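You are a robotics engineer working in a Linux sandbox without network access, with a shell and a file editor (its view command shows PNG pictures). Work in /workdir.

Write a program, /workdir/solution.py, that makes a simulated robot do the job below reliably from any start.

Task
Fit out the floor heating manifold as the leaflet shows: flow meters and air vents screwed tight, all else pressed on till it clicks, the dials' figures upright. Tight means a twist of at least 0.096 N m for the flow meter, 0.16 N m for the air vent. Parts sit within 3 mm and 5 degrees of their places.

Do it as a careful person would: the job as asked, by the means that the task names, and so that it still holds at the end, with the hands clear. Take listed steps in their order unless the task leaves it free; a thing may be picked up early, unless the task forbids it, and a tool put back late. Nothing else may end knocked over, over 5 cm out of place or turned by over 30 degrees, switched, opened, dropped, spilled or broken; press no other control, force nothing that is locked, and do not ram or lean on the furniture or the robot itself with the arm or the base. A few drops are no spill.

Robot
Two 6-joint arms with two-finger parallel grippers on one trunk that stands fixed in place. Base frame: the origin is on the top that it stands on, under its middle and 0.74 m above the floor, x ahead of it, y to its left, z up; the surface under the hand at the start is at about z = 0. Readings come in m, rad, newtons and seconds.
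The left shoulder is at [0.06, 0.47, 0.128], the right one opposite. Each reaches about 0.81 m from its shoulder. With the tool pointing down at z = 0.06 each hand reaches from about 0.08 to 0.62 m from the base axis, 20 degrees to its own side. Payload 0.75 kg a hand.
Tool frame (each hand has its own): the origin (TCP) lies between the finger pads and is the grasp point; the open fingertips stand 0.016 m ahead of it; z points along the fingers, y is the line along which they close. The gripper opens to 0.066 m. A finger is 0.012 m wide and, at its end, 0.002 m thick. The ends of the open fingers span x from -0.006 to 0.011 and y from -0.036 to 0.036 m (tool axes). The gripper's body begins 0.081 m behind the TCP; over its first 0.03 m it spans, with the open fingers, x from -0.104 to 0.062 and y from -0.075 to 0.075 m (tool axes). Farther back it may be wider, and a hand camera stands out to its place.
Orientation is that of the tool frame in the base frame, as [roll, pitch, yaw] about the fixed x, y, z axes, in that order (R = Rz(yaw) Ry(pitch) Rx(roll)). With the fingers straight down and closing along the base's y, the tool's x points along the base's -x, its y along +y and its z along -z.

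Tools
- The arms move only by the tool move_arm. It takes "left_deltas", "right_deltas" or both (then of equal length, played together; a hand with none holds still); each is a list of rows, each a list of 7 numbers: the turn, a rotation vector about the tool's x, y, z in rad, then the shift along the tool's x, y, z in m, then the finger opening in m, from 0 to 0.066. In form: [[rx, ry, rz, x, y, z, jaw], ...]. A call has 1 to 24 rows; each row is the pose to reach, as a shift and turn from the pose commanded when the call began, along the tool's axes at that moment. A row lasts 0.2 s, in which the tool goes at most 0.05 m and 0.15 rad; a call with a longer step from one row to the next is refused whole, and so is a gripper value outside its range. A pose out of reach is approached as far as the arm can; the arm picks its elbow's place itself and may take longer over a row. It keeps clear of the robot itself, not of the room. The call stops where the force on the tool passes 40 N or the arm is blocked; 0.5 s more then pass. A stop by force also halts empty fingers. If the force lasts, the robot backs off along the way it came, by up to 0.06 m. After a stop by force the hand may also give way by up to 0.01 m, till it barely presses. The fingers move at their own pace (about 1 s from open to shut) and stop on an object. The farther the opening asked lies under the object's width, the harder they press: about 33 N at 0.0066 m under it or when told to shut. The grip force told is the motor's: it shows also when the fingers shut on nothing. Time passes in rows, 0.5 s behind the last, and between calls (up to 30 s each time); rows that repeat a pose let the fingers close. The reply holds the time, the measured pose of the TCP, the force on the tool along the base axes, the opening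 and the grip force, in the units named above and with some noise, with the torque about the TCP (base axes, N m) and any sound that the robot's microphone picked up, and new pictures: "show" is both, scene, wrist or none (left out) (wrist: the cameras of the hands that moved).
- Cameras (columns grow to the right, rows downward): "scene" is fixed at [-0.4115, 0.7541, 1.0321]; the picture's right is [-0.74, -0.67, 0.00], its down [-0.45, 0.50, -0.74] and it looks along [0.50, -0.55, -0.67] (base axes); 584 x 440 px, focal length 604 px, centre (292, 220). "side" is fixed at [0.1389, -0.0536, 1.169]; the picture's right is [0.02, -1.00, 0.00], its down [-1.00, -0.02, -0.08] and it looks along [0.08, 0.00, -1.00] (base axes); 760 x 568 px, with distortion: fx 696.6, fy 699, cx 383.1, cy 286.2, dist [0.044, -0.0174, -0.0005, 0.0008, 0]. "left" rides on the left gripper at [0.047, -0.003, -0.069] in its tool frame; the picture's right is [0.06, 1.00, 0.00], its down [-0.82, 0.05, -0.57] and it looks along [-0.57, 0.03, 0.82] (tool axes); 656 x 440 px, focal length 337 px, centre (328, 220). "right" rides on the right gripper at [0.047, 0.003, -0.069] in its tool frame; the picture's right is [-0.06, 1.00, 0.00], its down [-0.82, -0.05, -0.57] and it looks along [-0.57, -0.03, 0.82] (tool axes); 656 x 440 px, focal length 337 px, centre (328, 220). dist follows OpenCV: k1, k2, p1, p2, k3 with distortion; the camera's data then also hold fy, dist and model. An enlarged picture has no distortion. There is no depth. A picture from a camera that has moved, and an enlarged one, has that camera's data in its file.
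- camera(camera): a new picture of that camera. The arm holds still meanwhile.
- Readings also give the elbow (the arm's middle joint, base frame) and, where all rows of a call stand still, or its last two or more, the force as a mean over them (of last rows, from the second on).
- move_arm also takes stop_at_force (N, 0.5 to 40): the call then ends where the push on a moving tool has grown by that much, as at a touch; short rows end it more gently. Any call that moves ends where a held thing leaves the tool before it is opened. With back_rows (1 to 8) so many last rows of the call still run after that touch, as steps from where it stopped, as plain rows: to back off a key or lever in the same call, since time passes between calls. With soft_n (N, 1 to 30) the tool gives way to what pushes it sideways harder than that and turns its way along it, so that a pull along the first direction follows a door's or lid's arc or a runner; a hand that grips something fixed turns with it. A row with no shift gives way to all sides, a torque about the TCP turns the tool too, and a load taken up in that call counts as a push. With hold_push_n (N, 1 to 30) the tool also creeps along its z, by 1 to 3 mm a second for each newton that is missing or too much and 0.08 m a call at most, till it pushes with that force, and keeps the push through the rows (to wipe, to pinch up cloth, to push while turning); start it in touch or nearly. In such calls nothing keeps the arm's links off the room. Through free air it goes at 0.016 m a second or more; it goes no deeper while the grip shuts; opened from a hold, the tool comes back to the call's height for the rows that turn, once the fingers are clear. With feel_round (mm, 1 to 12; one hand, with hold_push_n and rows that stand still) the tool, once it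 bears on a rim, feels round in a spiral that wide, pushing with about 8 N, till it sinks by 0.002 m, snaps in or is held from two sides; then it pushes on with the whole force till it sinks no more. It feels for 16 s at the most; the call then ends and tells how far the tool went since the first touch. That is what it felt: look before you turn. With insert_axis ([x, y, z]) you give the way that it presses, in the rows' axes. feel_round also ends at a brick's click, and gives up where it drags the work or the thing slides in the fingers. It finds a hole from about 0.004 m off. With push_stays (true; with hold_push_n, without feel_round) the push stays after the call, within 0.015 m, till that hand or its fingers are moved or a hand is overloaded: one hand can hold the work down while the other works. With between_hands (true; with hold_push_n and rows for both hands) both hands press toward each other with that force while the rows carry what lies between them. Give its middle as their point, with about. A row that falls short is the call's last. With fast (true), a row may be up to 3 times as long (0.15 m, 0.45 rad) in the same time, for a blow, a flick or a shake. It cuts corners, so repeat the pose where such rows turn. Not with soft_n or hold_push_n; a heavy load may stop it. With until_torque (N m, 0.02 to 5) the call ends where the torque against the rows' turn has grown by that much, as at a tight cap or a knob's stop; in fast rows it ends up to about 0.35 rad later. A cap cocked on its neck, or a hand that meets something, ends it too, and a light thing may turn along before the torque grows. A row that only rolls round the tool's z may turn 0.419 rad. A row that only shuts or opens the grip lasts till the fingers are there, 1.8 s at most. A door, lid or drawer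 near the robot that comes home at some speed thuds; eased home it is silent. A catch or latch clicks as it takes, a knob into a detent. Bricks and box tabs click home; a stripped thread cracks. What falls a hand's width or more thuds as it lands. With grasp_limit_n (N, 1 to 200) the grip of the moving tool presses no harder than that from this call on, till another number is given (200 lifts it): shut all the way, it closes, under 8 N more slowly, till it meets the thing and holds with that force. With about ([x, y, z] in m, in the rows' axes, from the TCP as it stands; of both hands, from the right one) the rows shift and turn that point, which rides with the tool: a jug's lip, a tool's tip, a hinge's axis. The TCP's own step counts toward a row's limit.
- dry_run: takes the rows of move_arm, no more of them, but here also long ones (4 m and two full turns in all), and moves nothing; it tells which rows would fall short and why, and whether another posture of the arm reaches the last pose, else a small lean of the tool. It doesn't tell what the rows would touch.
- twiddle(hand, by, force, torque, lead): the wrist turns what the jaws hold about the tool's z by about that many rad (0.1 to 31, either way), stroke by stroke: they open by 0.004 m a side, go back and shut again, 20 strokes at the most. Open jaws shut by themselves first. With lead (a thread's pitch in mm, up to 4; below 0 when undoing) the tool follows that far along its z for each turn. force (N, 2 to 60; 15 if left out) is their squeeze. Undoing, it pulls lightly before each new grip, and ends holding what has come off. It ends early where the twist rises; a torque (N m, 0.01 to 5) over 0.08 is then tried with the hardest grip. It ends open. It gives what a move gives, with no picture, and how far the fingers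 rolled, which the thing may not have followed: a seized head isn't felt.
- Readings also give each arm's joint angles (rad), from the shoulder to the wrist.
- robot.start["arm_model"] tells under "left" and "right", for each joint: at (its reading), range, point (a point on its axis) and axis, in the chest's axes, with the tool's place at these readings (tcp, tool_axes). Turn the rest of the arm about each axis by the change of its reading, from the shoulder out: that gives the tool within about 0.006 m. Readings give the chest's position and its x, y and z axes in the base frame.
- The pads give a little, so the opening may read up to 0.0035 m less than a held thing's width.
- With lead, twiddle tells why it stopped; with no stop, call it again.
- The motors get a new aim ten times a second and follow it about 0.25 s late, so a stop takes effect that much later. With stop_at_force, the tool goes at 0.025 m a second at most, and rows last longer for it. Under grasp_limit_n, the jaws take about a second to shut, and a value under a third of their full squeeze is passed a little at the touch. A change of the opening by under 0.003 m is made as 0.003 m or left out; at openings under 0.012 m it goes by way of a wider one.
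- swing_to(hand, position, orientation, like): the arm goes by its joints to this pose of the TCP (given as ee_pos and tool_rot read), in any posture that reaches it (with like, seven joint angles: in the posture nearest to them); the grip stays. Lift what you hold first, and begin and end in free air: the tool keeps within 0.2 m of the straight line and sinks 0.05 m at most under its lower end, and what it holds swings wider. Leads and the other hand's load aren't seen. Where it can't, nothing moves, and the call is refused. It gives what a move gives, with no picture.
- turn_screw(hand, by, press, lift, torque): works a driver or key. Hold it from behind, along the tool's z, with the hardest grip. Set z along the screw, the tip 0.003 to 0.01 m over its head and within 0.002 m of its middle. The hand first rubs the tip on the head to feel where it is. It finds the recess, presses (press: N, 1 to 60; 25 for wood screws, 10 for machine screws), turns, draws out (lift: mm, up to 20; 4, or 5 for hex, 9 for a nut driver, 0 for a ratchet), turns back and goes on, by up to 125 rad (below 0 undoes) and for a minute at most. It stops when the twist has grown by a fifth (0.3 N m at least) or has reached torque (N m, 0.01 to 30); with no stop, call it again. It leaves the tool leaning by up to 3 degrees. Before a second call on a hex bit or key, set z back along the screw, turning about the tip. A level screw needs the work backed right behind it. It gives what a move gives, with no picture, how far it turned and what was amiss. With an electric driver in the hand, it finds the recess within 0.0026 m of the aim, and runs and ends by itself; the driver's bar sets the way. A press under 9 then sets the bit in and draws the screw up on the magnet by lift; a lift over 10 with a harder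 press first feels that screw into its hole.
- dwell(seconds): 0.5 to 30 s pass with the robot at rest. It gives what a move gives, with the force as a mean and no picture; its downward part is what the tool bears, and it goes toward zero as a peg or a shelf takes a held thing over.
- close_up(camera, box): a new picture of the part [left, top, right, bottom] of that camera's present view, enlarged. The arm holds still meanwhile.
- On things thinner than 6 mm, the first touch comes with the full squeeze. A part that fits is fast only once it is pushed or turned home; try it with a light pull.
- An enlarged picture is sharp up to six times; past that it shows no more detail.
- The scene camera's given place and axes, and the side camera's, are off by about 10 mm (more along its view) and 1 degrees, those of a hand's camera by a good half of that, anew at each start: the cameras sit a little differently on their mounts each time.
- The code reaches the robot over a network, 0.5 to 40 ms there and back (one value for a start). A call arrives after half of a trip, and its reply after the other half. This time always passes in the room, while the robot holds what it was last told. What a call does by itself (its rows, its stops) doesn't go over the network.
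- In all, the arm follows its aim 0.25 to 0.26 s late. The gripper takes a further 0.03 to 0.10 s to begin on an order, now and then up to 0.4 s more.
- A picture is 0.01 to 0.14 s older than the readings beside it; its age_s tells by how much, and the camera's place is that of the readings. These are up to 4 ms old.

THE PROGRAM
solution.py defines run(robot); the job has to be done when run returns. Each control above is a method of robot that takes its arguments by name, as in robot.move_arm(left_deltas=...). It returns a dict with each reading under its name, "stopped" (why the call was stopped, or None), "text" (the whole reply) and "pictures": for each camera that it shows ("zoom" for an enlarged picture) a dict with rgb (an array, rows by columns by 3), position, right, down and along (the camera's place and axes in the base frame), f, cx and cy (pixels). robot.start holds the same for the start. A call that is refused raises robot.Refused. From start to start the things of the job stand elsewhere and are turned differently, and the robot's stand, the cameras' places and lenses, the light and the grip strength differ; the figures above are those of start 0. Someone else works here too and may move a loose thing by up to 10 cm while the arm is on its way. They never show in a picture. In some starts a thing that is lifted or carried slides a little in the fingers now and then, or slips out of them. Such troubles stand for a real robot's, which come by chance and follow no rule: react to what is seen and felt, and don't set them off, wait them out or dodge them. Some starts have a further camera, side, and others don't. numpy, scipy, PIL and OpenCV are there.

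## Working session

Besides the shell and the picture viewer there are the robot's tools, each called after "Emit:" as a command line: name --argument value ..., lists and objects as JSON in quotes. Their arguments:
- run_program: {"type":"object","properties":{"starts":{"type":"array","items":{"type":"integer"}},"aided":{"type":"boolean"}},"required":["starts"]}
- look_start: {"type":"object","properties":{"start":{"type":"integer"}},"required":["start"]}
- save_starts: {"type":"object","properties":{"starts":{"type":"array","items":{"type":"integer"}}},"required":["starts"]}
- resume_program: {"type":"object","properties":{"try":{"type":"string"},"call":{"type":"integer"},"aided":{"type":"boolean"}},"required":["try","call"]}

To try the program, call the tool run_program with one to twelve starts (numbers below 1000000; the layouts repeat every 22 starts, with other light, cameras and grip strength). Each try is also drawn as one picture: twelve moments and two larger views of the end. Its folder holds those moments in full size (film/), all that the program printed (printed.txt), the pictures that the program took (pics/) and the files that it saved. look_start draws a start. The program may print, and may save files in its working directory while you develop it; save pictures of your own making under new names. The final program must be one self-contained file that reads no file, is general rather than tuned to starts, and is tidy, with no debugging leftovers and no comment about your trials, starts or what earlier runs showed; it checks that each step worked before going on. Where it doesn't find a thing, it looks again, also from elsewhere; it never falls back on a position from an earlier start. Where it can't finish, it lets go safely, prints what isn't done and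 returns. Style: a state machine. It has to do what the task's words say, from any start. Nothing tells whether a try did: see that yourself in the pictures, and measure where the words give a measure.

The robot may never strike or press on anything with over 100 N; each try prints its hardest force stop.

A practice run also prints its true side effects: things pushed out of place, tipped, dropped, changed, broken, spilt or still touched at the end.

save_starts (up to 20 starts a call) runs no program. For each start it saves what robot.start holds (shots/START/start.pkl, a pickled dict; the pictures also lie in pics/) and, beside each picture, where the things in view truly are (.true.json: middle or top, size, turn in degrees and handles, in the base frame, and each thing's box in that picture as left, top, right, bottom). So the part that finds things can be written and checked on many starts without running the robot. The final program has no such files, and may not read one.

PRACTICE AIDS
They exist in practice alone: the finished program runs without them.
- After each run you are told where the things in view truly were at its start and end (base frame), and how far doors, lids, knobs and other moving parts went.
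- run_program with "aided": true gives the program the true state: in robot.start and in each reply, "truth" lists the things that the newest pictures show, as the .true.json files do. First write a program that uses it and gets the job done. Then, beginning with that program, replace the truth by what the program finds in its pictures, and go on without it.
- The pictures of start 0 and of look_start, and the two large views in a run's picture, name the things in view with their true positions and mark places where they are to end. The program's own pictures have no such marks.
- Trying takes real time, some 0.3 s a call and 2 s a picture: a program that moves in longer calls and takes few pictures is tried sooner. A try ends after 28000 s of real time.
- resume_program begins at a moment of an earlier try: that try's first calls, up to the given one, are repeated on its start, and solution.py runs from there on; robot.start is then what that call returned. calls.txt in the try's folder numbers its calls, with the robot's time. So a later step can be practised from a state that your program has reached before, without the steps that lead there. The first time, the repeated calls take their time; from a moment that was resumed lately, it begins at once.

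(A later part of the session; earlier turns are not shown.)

View /workdir/v/a.png

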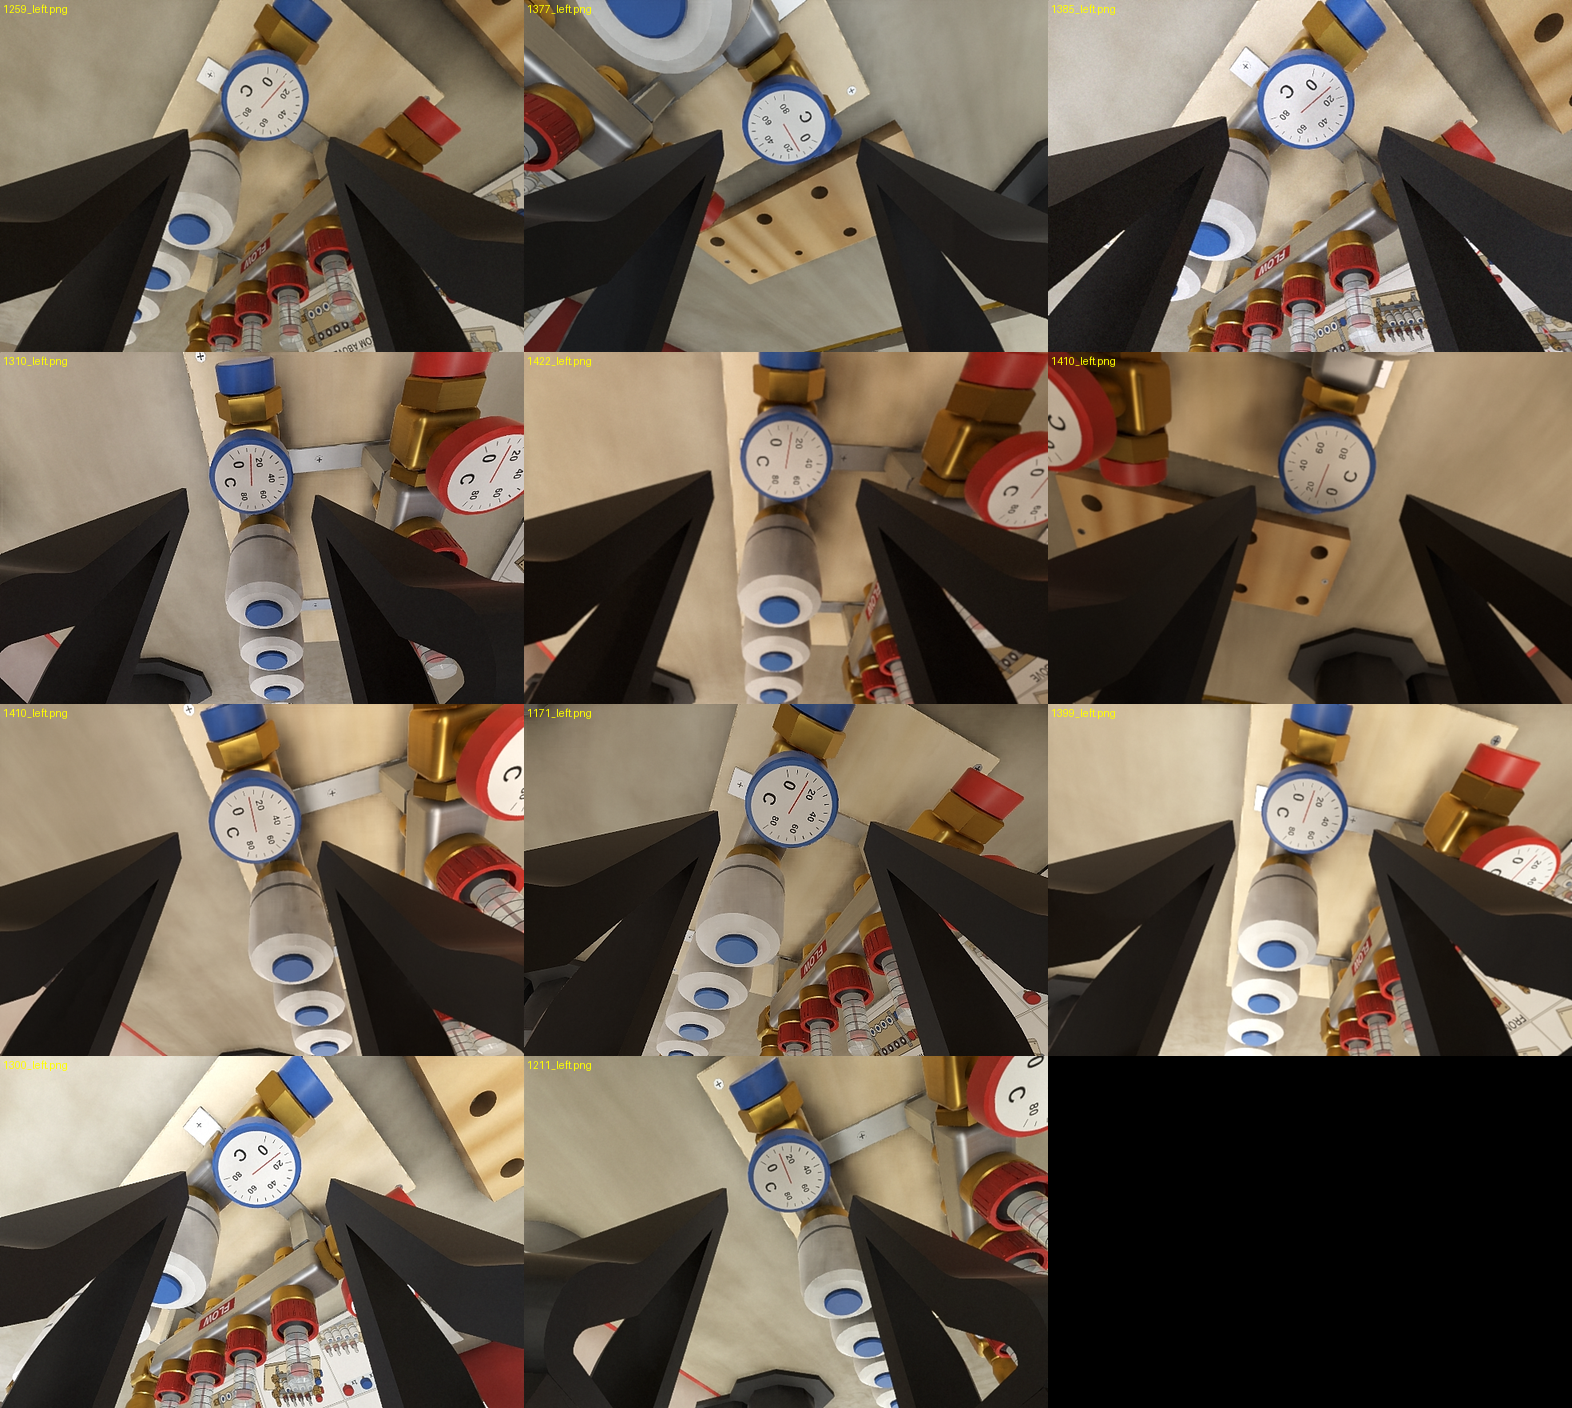

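View /workdir/v/b.png

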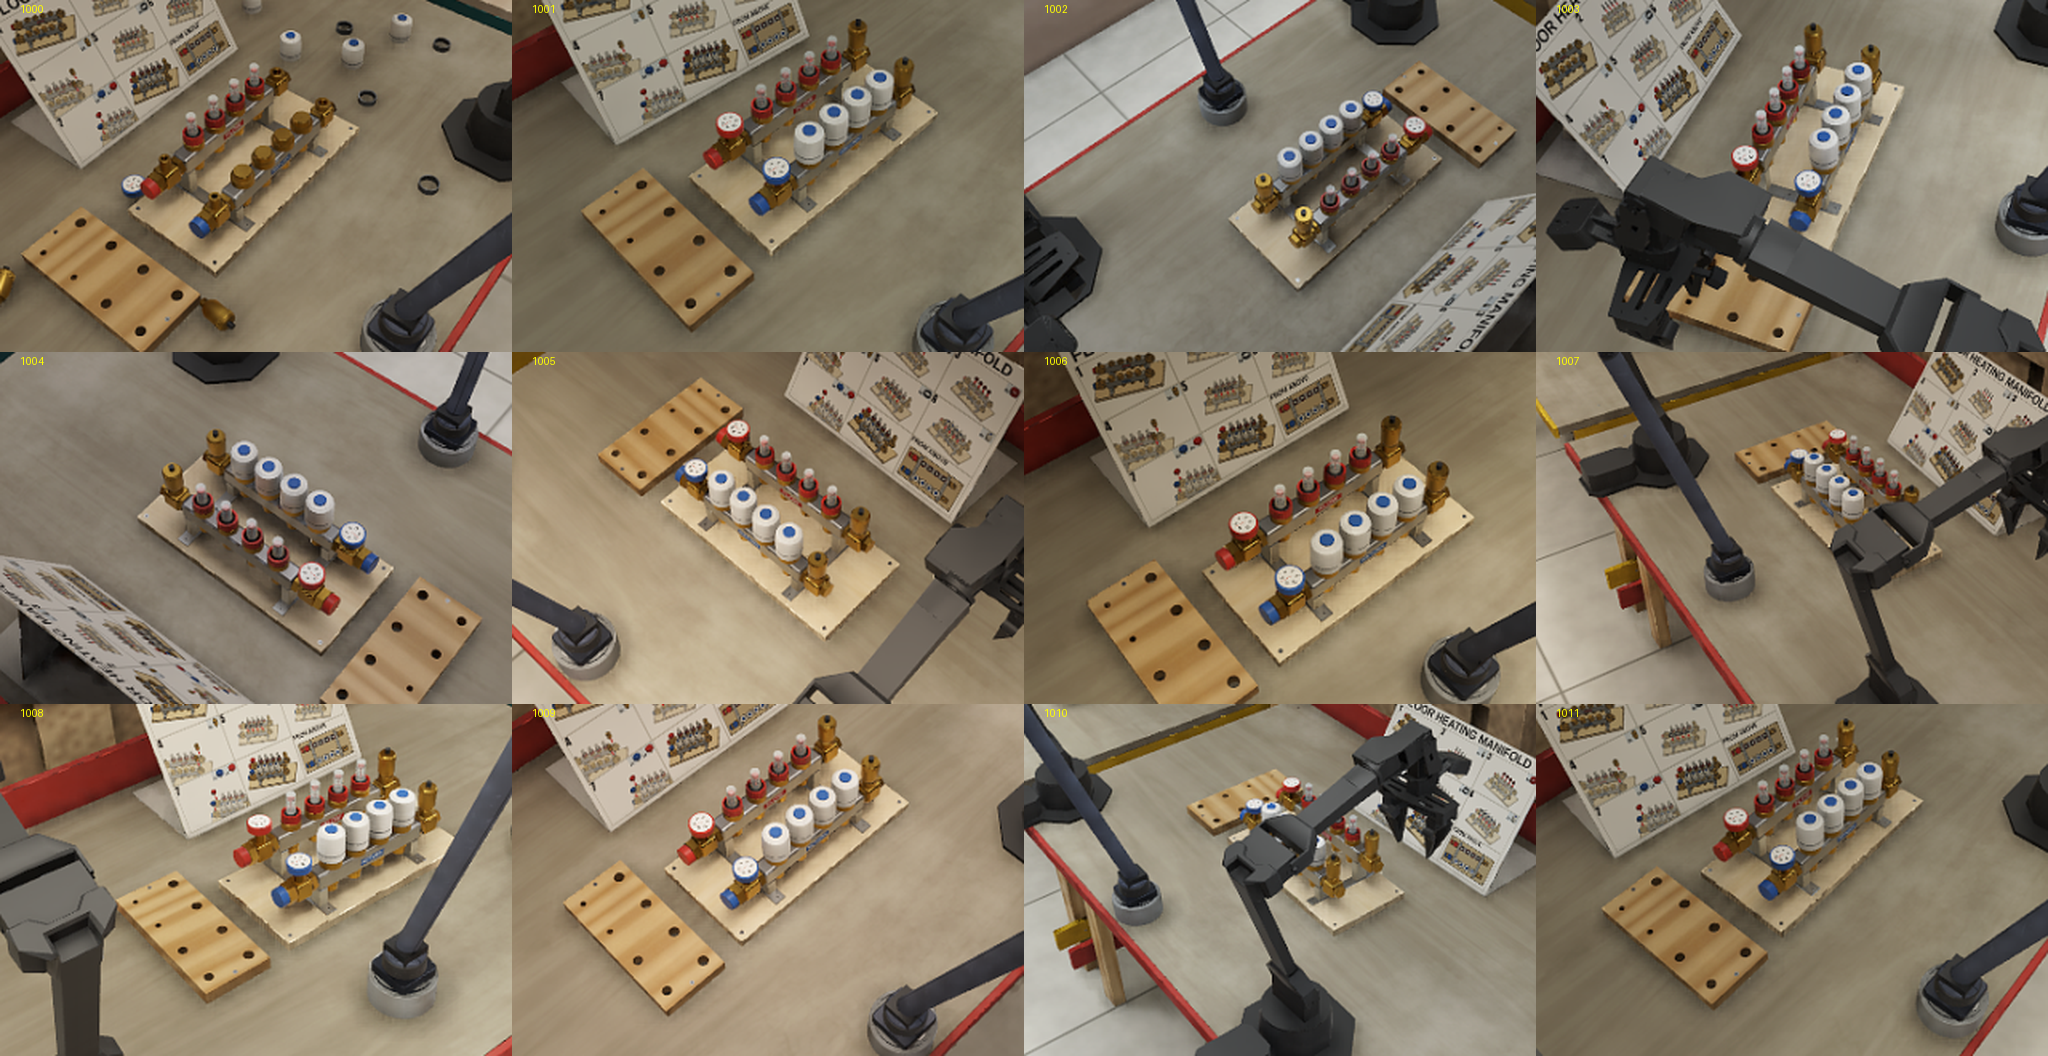

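```bash
cd /workdir; cp -r src src_bak7; cat src/f_plan.py; cat src/i_choose.py; cat ed.py mk.py; sed -n 1,40p src/a_base.py
```

```text
# ---------------------------------------------------------------- keeping clear

def skin(x0, x1, y0, y1, z0, z1, step=16):
    """Points about a step apart on the faces of a box, from sizes in mm."""
    axes = [np.linspace(a, b, 2 + int((b - a) / step)) for a, b in ((x0, x1), (y0, y1), (z0, z1))]
    points = np.stack(np.meshgrid(*axes), -1).reshape(-1, 3)
    return points[((points == (x0, y0, z0)) | (points == (x1, y1, z1))).any(1)] * MM


def finger_probes():
    """Points on the finger at +y when the grip is shut, and the room that each of them needs."""
    sections = np.array([[-68, -20, 22, 6, 27], [-52, -26, 31, 5.5, 27], [-30, -17, 20, 3.5, 20.3],
                         [0, -8, 13, 0.5, 7.2], [15.5, -5, 10, 0, 2.3]])
    points = []
    for z in (15.5, 11, 6, 0, -7, -15, -24, -34, -44, -54, -66):
        x0, x1, y0, y1 = (np.interp(z, sections[:, 0], column) for column in sections[:, 1:].T)
        points += [(x, y, z) for x in np.linspace(x0, x1, 4) for y in (y0, y1)]
    points = np.array(points) * MM
    return points, np.clip(-points[:, 2] * 0.05, 0, 3 * MM)


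FINGER_PROBES, FINGER_ROOM = finger_probes()
BODY_PROBES = np.concatenate([skin(-22, 25, -76, 76, -102, -75), skin(26, 63, -10, 10, -98, -71),
                              skin(-125, -62, -25, 25, -138, -92, 22), skin(-55, -30, -20, 20, -110, -86, 30)])


AMPLE, GOOD, BEARABLE, LAST_RESORT = 6 * MM, 2 * MM, -4 * MM, -9 * MM  # ratings of a pose
STAND_OFF, LIFT, HOVER, ROOMY = 45 * MM, 35 * MM, 10 * MM, 20 * MM
JOINT_WEIGHTS = np.array([1, 1, 1, 0.4, 0.4, 0.3])
LOWEST_JOINTS = JOINT_RANGE[0] + (0, 0, 0.5, 0, 0, 0)  # the elbow stays well bent
SPINS = np.arange(36) * 10 * DEG


def backed(tool, distance):
    return tool.shifted(-distance * tool.axis)


@dataclass
class Strokes:
    """The poses and postures, one of the spins apart, through which a hand turns a screwed part."""
    arm: "Arm"
    tools: tuple
    postures: tuple
    lean: float

    @property
    def angle(self):
        return max(0, len(self.tools) - 1) * SPINS[1]

    @property
    def value(self):
        return self.angle / (1 + 0.6 * abs(self.lean) * self.angle)

    @property
    def path(self):
        """The postures less the first. An upright hand only rolls."""
        path = np.array(self.postures) - self.postures[0]
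        return path if self.lean else path * np.eye(6)[5]

    @property
    def spin(self):
        return 0.135 if self.lean else 0.35


class Space:
    """The room as it is for one arm at one moment: what that arm reaches and what it keeps clear of."""

    def __init__(self, arm, solids):
        self.arm, self.solids = arm, Solids(solids)

    def posture(self, tool, spare=0.0):
        """The joint readings for this pose of the tool, or None if the arm has not that much to spare there."""
        q = self.arm.joints(tool)
        if q is None or (q < LOWEST_JOINTS + spare).any() or (q > JOINT_RANGE[1] - spare).any():
            return None
        return q

    def nearest_posture(self, tool):
        """The same for this pose, drawn toward the shoulder as far as needed."""
        inward = unit((self.arm.calibration.bench().inv(shoulder(self.arm.hand)) - tool.p) * (1, 1, 0))
        postures = (self.posture(tool.shifted(step * 0.015 * inward), 0.05) for step in range(12))
        return next((q for q in postures if q is not None), None)

    def clearance(self, q, jaw, enough, load=None):
        """The room round arm, hand and the balls (points in tool axes, radii) that stand for a held part.

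        Room over the table counts fourfold, as its height is known best.
        """
        _, fore, tool = (self.arm.calibration.bench().inv @ link for link in
                         links(self.arm.hand, q + self.arm.calibration.offsets(self.arm.hand)))
        finger = FINGER_PROBES + jaw / 2 * Y
        fingers, finger_room = np.r_[finger, finger * (1, -1, 1)], np.r_[FINGER_ROOM, FINGER_ROOM]
        limbs = np.r_[fore(np.outer(np.linspace(0, FOREARM, 7), Z)), tool(np.outer((-0.135, -0.165), Z))]
        groups = [(tool(fingers), finger_room), (tool(BODY_PROBES), 4 * MM), (limbs, 48 * MM)]
        if load is not None:
            groups.append((tool(load[0]), load[1]))
        least = KEEP_OUT.clearance(forward(self.arm.hand, q)(np.r_[fingers, BODY_PROBES]), 2 * MM, enough)
        for points, radii in groups:
            over_table = (points[:, 2] - radii).min()
            least = self.solids.clearance(points, radii, min(least, 4 * over_table))
            if least < LAST_RESORT:
                break
        return least

    def rate(self, tools, jaw, floor=-math.inf):
        """How good it is to pass through these poses: the least clearance, less a little for an awkward posture."""
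        postures = [self.posture(tool, 0.09) for tool in tools]
        if any(q is None or np.abs(q - postures[0]).max() > 1.2 for q in postures):
            return -math.inf
        q, elbow = postures[0], min(q[2] for q in postures)
        awkward = MM * (0.5 * abs(q[3]) + 0.15 * abs(q[5]) + 4 * max(0, 0.95 - q[2]) + 4 * max(0, 0.6 - q[4])
                        + 35 * max(0, 0.75 - elbow) + 8 * abs(tools[0].R[2, 1]))
        least = AMPLE
        for q in postures:
            if least - awkward > floor:
                least = self.clearance(q, jaw, least)
        return least - awkward

    def strokes(self, point, jaw):
        """The best clockwise stroke about the upright through a point: a long one, with little lean."""
        best = Strokes(self.arm, [], [], 0)
        for lean in np.array([0, 12, -12, 22, -22, 32, -32, 42]) * DEG:
            grip = Pose(R=DOWN @ about_y(lean)) @ Pose(-6 * MM * Z)
            ring, run = [], []
            for spin in SPINS:
                tool = Pose(point, about_z(-spin)) @ grip
                q = self.posture(tool, 0.1)
                clear = q is not None and self.posture(backed(tool, STAND_OFF), 0.05) is not None
                ring.append((tool, q) if clear and self.clearance(q, jaw, 3 * MM) > 2 * MM else None)
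            for stop in ring * 2:
                run = [] if not stop else run + [stop] if run and np.abs(stop[1] - run[-1][1]).max() < 0.6 else [stop]
                if len(run) > 3 and (strokes := Strokes(self.arm, *zip(*run), lean)).value > best.value:
                    best = strokes
            if best.angle > np.pi:
                break
        return best

    def vantage(self, centre, distance, worth):
        """The posture, among those that aim the camera at the centre, whose view is worth most, and that worth."""
        mount, best = self.arm.calibration.mount(self.arm.hand), (0, None)
        for yaw in np.arange(12) * np.pi / 6:
            for tilt in np.array([17, 0, -18, 35]) * DEG:
                R = about_z(yaw) @ DOWN @ about_y(tilt)
                tool = Pose(centre - R @ mount(distance * unit(np.array([0, -0.3, 1]))), R)
                q = self.posture(tool, 0.1)
                if q is not None and tool.p[2] > 0.1:
                    effort = 1 + 0.06 * np.abs(q - self.arm.q).sum()
                    value = worth(tool @ mount) / effort
                    if value > best[0] and self.clearance(q, JAW_OPEN, ROOMY) >= ROOMY:
                        best = (value, q)
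        return best

    def ways_up(self, q, clear):
        """The clear paths from a posture straight up, each a step longer than the last, and on to a folded arm."""
        tool, paths = self.arm.calibration.tool(self.arm.hand, q), [[q]]
        for rise in np.arange(0.035, 0.33 - tool.p[2], 0.035):
            last, higher = paths[-1][-1], self.posture(tool.shifted(rise * Z))
            if higher is None or np.abs(higher - last).max() > 0.6 or not clear(last, higher):
                break
            paths.append([*paths[-1], higher])
        folded = np.array([q[0], -0.3, 1.6, 0, 1.6, q[5]])
        return paths + [[*paths[-1], folded]] * clear(paths[-1][-1], folded)

    def route(self, goal, jaw, load=None):
        """Postures through which the arm gets to the goal and the pace at which it may, or None if there is no way.

        The room that the arm needs grows with the distance from either end, and so does its height over the table.
        """
        ends = [(forward(self.arm.hand, q).p, self.clearance(q, jaw, ROOMY, load)) for q in (self.arm.q, goal)]

        def clear(a, b):
            for q in dense([a, b], 0.035):
                place = forward(self.arm.hand, q).p
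                needed = min(pace * ROOMY, *(there - slack + 0.15 * pace * norm(place - end) for end, there in ends))
                lowest = min(0.11, *(end[2] - 0.04 + 2 * pace * norm((place - end)[:2]) for end, _ in ends))
                if place[2] < lowest or self.clearance(q, jaw, needed, load) < needed:
                    return False
            return True

        for pace, slack, rounds in ((1, 1.5 * MM, 0), (0.6, 3 * MM, 150), (0.25, 6 * MM, 600)):
            if path := join([self.ways_up(q, clear) for q in (self.arm.q, goal)], clear, rounds):
                return path, pace
        return None


def length(path):
    return np.abs(np.diff(path, axis=0) * JOINT_WEIGHTS).max(1).sum()


def join(trees, clear, rounds):
    """A clear path out along one of the first tree's paths and back along one of the second's, or None.

    Where the two do not meet, they sprout at random for so many rounds.
    """
    chance, pairs = np.random.default_rng(0), list(itertools.product(*trees))
    for count in range(rounds + 1):
        for out, back in sorted(pairs, key=lambda pair: length(pair[0] + pair[1][::-1]))[:6 if count else None]:
            if clear(out[-1], back[-1]):
                return out[1:] + back[::-1]
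        side, pairs = count % 2, []
        stem = trees[side][chance.integers(len(trees[side]))]
        step = chance.normal(size=6) * chance.uniform(0.03, 0.3) / JOINT_WEIGHTS
        q = np.clip(stem[-1] + step, LOWEST_JOINTS + 0.1, JOINT_RANGE[1] - 0.1)
        if clear(stem[-1], q):
            trees[side].append([*stem, q])
            pairs = [(trees[side][-1], other)[::1 - 2 * side] for other in trees[1 - side]]
    return None


def dense(path, step):
    """Postures along a path, no more than a step apart in any of the long joints, or thrice that in the wrist."""
    return np.concatenate([np.linspace(a, b, 2 + int(length([a, b]) / step))[1:] for a, b in zip(path, path[1:])])


# ---------------------------------------------------------------- choosing grips

def best_spin(rate, spins=SPINS, floor=BEARABLE):
    """The best rating and its spin. rate(spin, floor) may give up once it is under the floor."""
    best = (floor, None)
    for spin in spins:
        if (score := rate(spin, best[0])) > best[0]:
            best = (score, spin)
    return best


@dataclass
class Pick:
    arm: Arm
    part: Part
    grip: Grip
    spin: float
    score: float
    relay: bool = False       # whether the part is to be laid down and taken anew
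    shove: np.ndarray = None  # how far the fingers are to move along the table, if they only push the part

    @property
    def tool(self):
        return self.grip.tool(self.part.pose, self.spin)


class Chooser:
    """Chooses arms, parts, grips and seats for one kind of part, in the room as it is now."""

    def __init__(self, room, kind, spoilt=(), floor=BEARABLE, gone=None):
        """spoilt: picks that have failed. floor: the rating that a pick must pass. gone: a part to think away."""
        self.room, self.kind, self.spoilt, self.floor = room, kind, spoilt, floor
        self.seats = [seat for seat in room.seats if seat.kind is kind and not seat.filled]
        self.space = functools.cache(lambda arm, *without: room.space(arm, gone, *without))
        self.seat_for = functools.cache(self.seat_for)

    def rate_visit(self, arm, part, tool, grip, floor):
        """How good this pose of the tool is for taking a loose part or laying it down."""
        if tool.axis[2] > -0.45:
            return -math.inf
        return self.space(arm, part).rate([tool, backed(tool, STAND_OFF), tool.shifted(LIFT * Z)], grip.opening, floor)

    def blame(self, arm, tool):
        """What is taken off the rating of a pose for the failures at it."""
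        return 1.5 * MM * sum(pick.arm is arm and norm(pick.tool.p - tool.p) < 0.01
                              and norm(pick.tool.twist_to(tool)[:3]) < 0.4 for pick in self.spoilt)

    def rate_pick(self, arm, part, grip, spin, floor):
        tool = grip.tool(part.pose, spin)
        return self.rate_visit(arm, part, tool, grip, floor) - self.blame(arm, tool)

    def rate_put(self, arm, seat, grip, spin, floor):
        tools = [grip.tool(seat.at(height), spin) for height in (seat.home, seat.mouth + HOVER)]
        blame = 2.5 * MM * self.room.setbacks[arm, grip]
        return self.space(arm).rate([*tools, backed(tools[0], STAND_OFF)], grip.opening, floor + blame) - blame

    def seat_for(self, arm, grip, spins=tuple(SPINS)):
        """The rating, spin and seat for a part in this grip. Far seats come first, as near parts would bar the way."""
        home = self.room.calibration.bench().inv(shoulder(arm.hand))
        best = (BEARABLE, None, None)
        for seat in sorted(self.seats, key=lambda seat: seat.tries - norm(seat.spot - home)):
            score, spin = best_spin(functools.partial(self.rate_put, arm, seat, grip), spins)
            if score > best[0]:
                best = (score, spin, seat)
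            if best[0] > GOOD:
                break
        return best

    def candidates(self, parts, grips):
        pairs = [(arm, part) for arm in self.room.arms for part in parts]
        bench = self.room.calibration.bench()
        distance = {pair: norm(bench(pair[1].middle) - shoulder(pair[0].hand)) for pair in pairs}
        return [(*pair, grip) for grip in grips for pair in sorted(pairs, key=distance.get) if distance[pair] < 0.8]

    def direct(self, parts):
        """The best pick from which a part goes straight to a seat, or None."""
        best = None
        for arm, part, grip in self.candidates(parts, self.kind.grips):
            def rate(spin, floor):
                score = self.rate_pick(arm, part, grip, spin, floor)
                if part.read and score > floor:
                    return min(score, self.seat_for(arm, grip, (spin,))[0])
                return score

            if self.seat_for(arm, grip)[0] > max(best.score if best else self.floor, BEARABLE):
                score, spin = best_spin(rate, floor=self.floor)
                score = min(score, self.seat_for(arm, grip)[0])
                if score > (best.score + 0.5 * MM if best else self.floor):
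                    best = Pick(arm, part, grip, spin, score)
                if score > GOOD:
                    break
        return best

    def by_way_of_table(self, parts, grips):
        """The best pick from which a part can be laid down where a direct pick gets it, or None."""
        picks = []
        for arm, part, grip in self.candidates(parts, grips):
            score, spin = best_spin(functools.partial(self.rate_pick, arm, part, grip), floor=self.floor)
            if spin is not None:
                picks.append(Pick(arm, part, grip, spin, score, relay=True))
            if sum(pick.score > GOOD for pick in picks) >= 4:
                break
        picks.sort(key=lambda pick: -min(pick.score, GOOD))
        return next((pick for pick in picks[:8] if self.stage(pick.arm, pick.grip, pick.part)), None)

    def best_pick(self, parts):
        best = self.direct(parts)
        for grips in (self.kind.grips, self.kind.rough):
            if not best or best.score < 0.5 * MM:
                relay = self.by_way_of_table(parts, grips)
                best = relay if relay and (not best or relay.score > best.score + 1.5 * MM) else best
        return best

    def shoves(self, part, way):
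        """The ways in which the fingertips can get behind a part and push it this far."""
        ahead, skin = unit(way), part.pose(part.kind.shape.hull) - part.middle
        behind = np.r_[part.middle[:2], part.lowest] + ((skin @ ahead).min() - 14 * MM) * ahead
        travel = way + 8 * MM * ahead
        for aside, (arm, _, fingers) in itertools.product((0, 5 * MM, -5 * MM), self.candidates([part], FINGERTIPS)):
            spot = Pose(behind + aside * np.cross(Z, ahead))

            def rate(spin, floor):
                tool = fingers.tool(spot, spin)
                score = self.rate_visit(arm, None, tool, fingers, max(floor, 0)) - self.blame(arm, tool)
                stops = [tool.shifted(share * travel) for share in (0.2, 0.4, 0.6, 0.8, 1)]
                return score if score <= max(floor, 0) else min(score, self.space(arm, part).rate(
                    [*stops, backed(stops[-1], STAND_OFF)], fingers.opening, floor))

            score, spin = best_spin(rate, SPINS[::3])
            if score > 0:
                yield Pick(arm, part, Grip(part.pose.inv @ fingers.tool(spot, spin), 0), 0, score, shove=travel)

    def best_shove(self, part, floor):
        """The shortest push that gets a part to a good grip, else the push to the best grip over the floor, or None."""
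        others = Solids(self.room.fixtures + self.room.part_solids([part]))
        skin, afterwards = part.pose(part.kind.shape.dots[0][::3]), Chooser(self.room, self.kind, gone=part)
        least, bearings, best = min(others.gaps(skin).min(), 0) - 2 * MM, list(SPINS[::3]), None
        for distance in (0.04, 0.07, 0.1, 0.13, 0.17):
            for bearing in bearings.copy():
                way = distance * heading(bearing)
                there = dataclasses.replace(part, pose=part.pose.shifted(way))
                swept = np.concatenate([skin + share * way for share in np.linspace(0, 1, 12)])
                free = self.room.on_table(there.middle) and others.gaps(swept).min() > least
                if not free or not (pick := next(self.shoves(part, way), None)):
                    bearings.remove(bearing)
                elif (onward := afterwards.best_pick([there])) and onward.score > floor:
                    best, floor = pick, onward.score
                    if floor > GOOD:
                        return best
        return best

    def choose(self):
        parts = sorted((part for part in self.room.loose if part.kind is self.kind), key=lambda part: -part.merit)
        parts = [part for part in parts if part.on_seat] or parts[:len(parts) + self.room.missing(self.kind)]
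        best = self.best_pick(parts)
        score = best.score if best else self.floor
        if score < -1.5 * MM:
            shoves = (self.best_shove(part, score + 2.5 * MM) for part in parts if not part.on_seat)
            return next(filter(None, shoves), best)
        return best

    def free_spots(self, *without):
        """Open places on the table, those that both arms reach best first."""
        cells = self.room.cells[self.room.on_table(self.room.cells)]
        gaps = Solids(self.room.fixtures + self.room.part_solids(without)).gaps(cells).min(0)
        base = self.room.calibration.bench()(cells)
        cost = np.max([norm(base - shoulder(hand)) for hand in HANDS], 0) - 2 * np.minimum(gaps, 0.07)
        spots = []
        for k in np.argsort(cost):
            if gaps[k] > 0.04 and base[k, 0] > 0.05 and all(norm(cells[k] - spot) > 0.06 for spot in spots):
                spots.append(cells[k])
                yield cells[k]

    def stagings(self, arm, grip, part=None):
        """Ways to lay down a part in this grip: as the part lying there and the tool's pose."""
        tilts, read = [tilt for tilt in self.kind.rests if tilt < 180], (part or self.room.held).read
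        for spot in itertools.islice(self.free_spots(part), 30):
            for tilt, lift in itertools.product(tilts, (1 * MM, 6 * MM)):
                for bearing in np.arange(0, 360, 45 if tilt else 360) * DEG:
                    laid = self.kind.at_rest(spot, tilt, bearing)
                    tool_at = functools.partial(grip.tool, laid.pose.shifted(lift * Z))
                    score, spin = best_spin(lambda spin, floor: self.rate_visit(arm, part, tool_at(spin), grip, floor))
                    if score > 0:
                        yield Part(self.kind, laid.pose @ Pose(R=about_z(spin)), read=read), tool_at(spin)

    def stage(self, arm, grip, part=None):
        """The first of these from which a direct pick gets the part, or None."""
        for count, (laid, tool) in enumerate(itertools.islice(self.stagings(arm, grip, part), 24)):
            onward = self.direct([laid])
            if onward and onward.score > (GOOD if count < 8 else 0):
                return laid, tool
        return None
def sub(f,a,b,n=1):
    f='/workdir/src/'+f if not f.startswith('/') else f
    s=open(f).read(); assert a in s,(f,a); open(f,'w').write(s.replace(a,b,n))
def between(f,a,b,new):
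    f='/workdir/src/'+f if not f.startswith('/') else f
    s=open(f).read(); i=s.index(a); j=s.index(b,i+1) if b else len(s); open(f,'w').write(s[:i]+new+s[j:])
# usage: mk.py [final] | [hook.py ...] [resume=path]
import sys,glob
s=''.join(open(f).read() for f in sorted(glob.glob('/workdir/src/*.py')))
if 'final' not in sys.argv:
    s+=open('/workdir/harness.py').read().replace("print(f\"Could","say(f\"Could")
    s=s.replace('print(f"Could not','say(f"!! Could not')
    for a in sys.argv[1:]:
        s+='\n_RESUME=%r\n'%('/workdir/'+a[7:]) if a.startswith('resume=') else '\n'+open(a).read()
compile(s,'solution','exec'); open('/workdir/solution.py','w').write(s)
"""Fits out a floor heating manifold: flow meters, locking collars, air vents, adapter rings, actuators and dials.

The hand cameras do all the seeing. Every picture that shows the manifold corrects what is known of the arms'
errors, and the loose parts are found by their colours and outlines. The job itself is a state machine (State
and Job, at the end), which takes the parts one at a time, in the leaflet's order, and checks each in its seat.
"""
import collections
import contextlib
import dataclasses
import enum
import functools
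import itertools
import math
import re
from dataclasses import dataclass

import cv2
import numpy as np
from scipy.spatial.transform import Rotation

cv2.setNumThreads(1)

MM = 0.001
DEG, TURN = np.pi / 180, 2 * np.pi
X, Y, Z = np.eye(3)


# ---------------------------------------------------------------- geometry

def norm(v):
    return np.linalg.norm(v, axis=-1)


def unit(v):
    return v / np.maximum(norm(v), 1e-12)[..., None]


def turn(vector):
    return cv2.Rodrigues(np.asarray(vector, float))[0]
```

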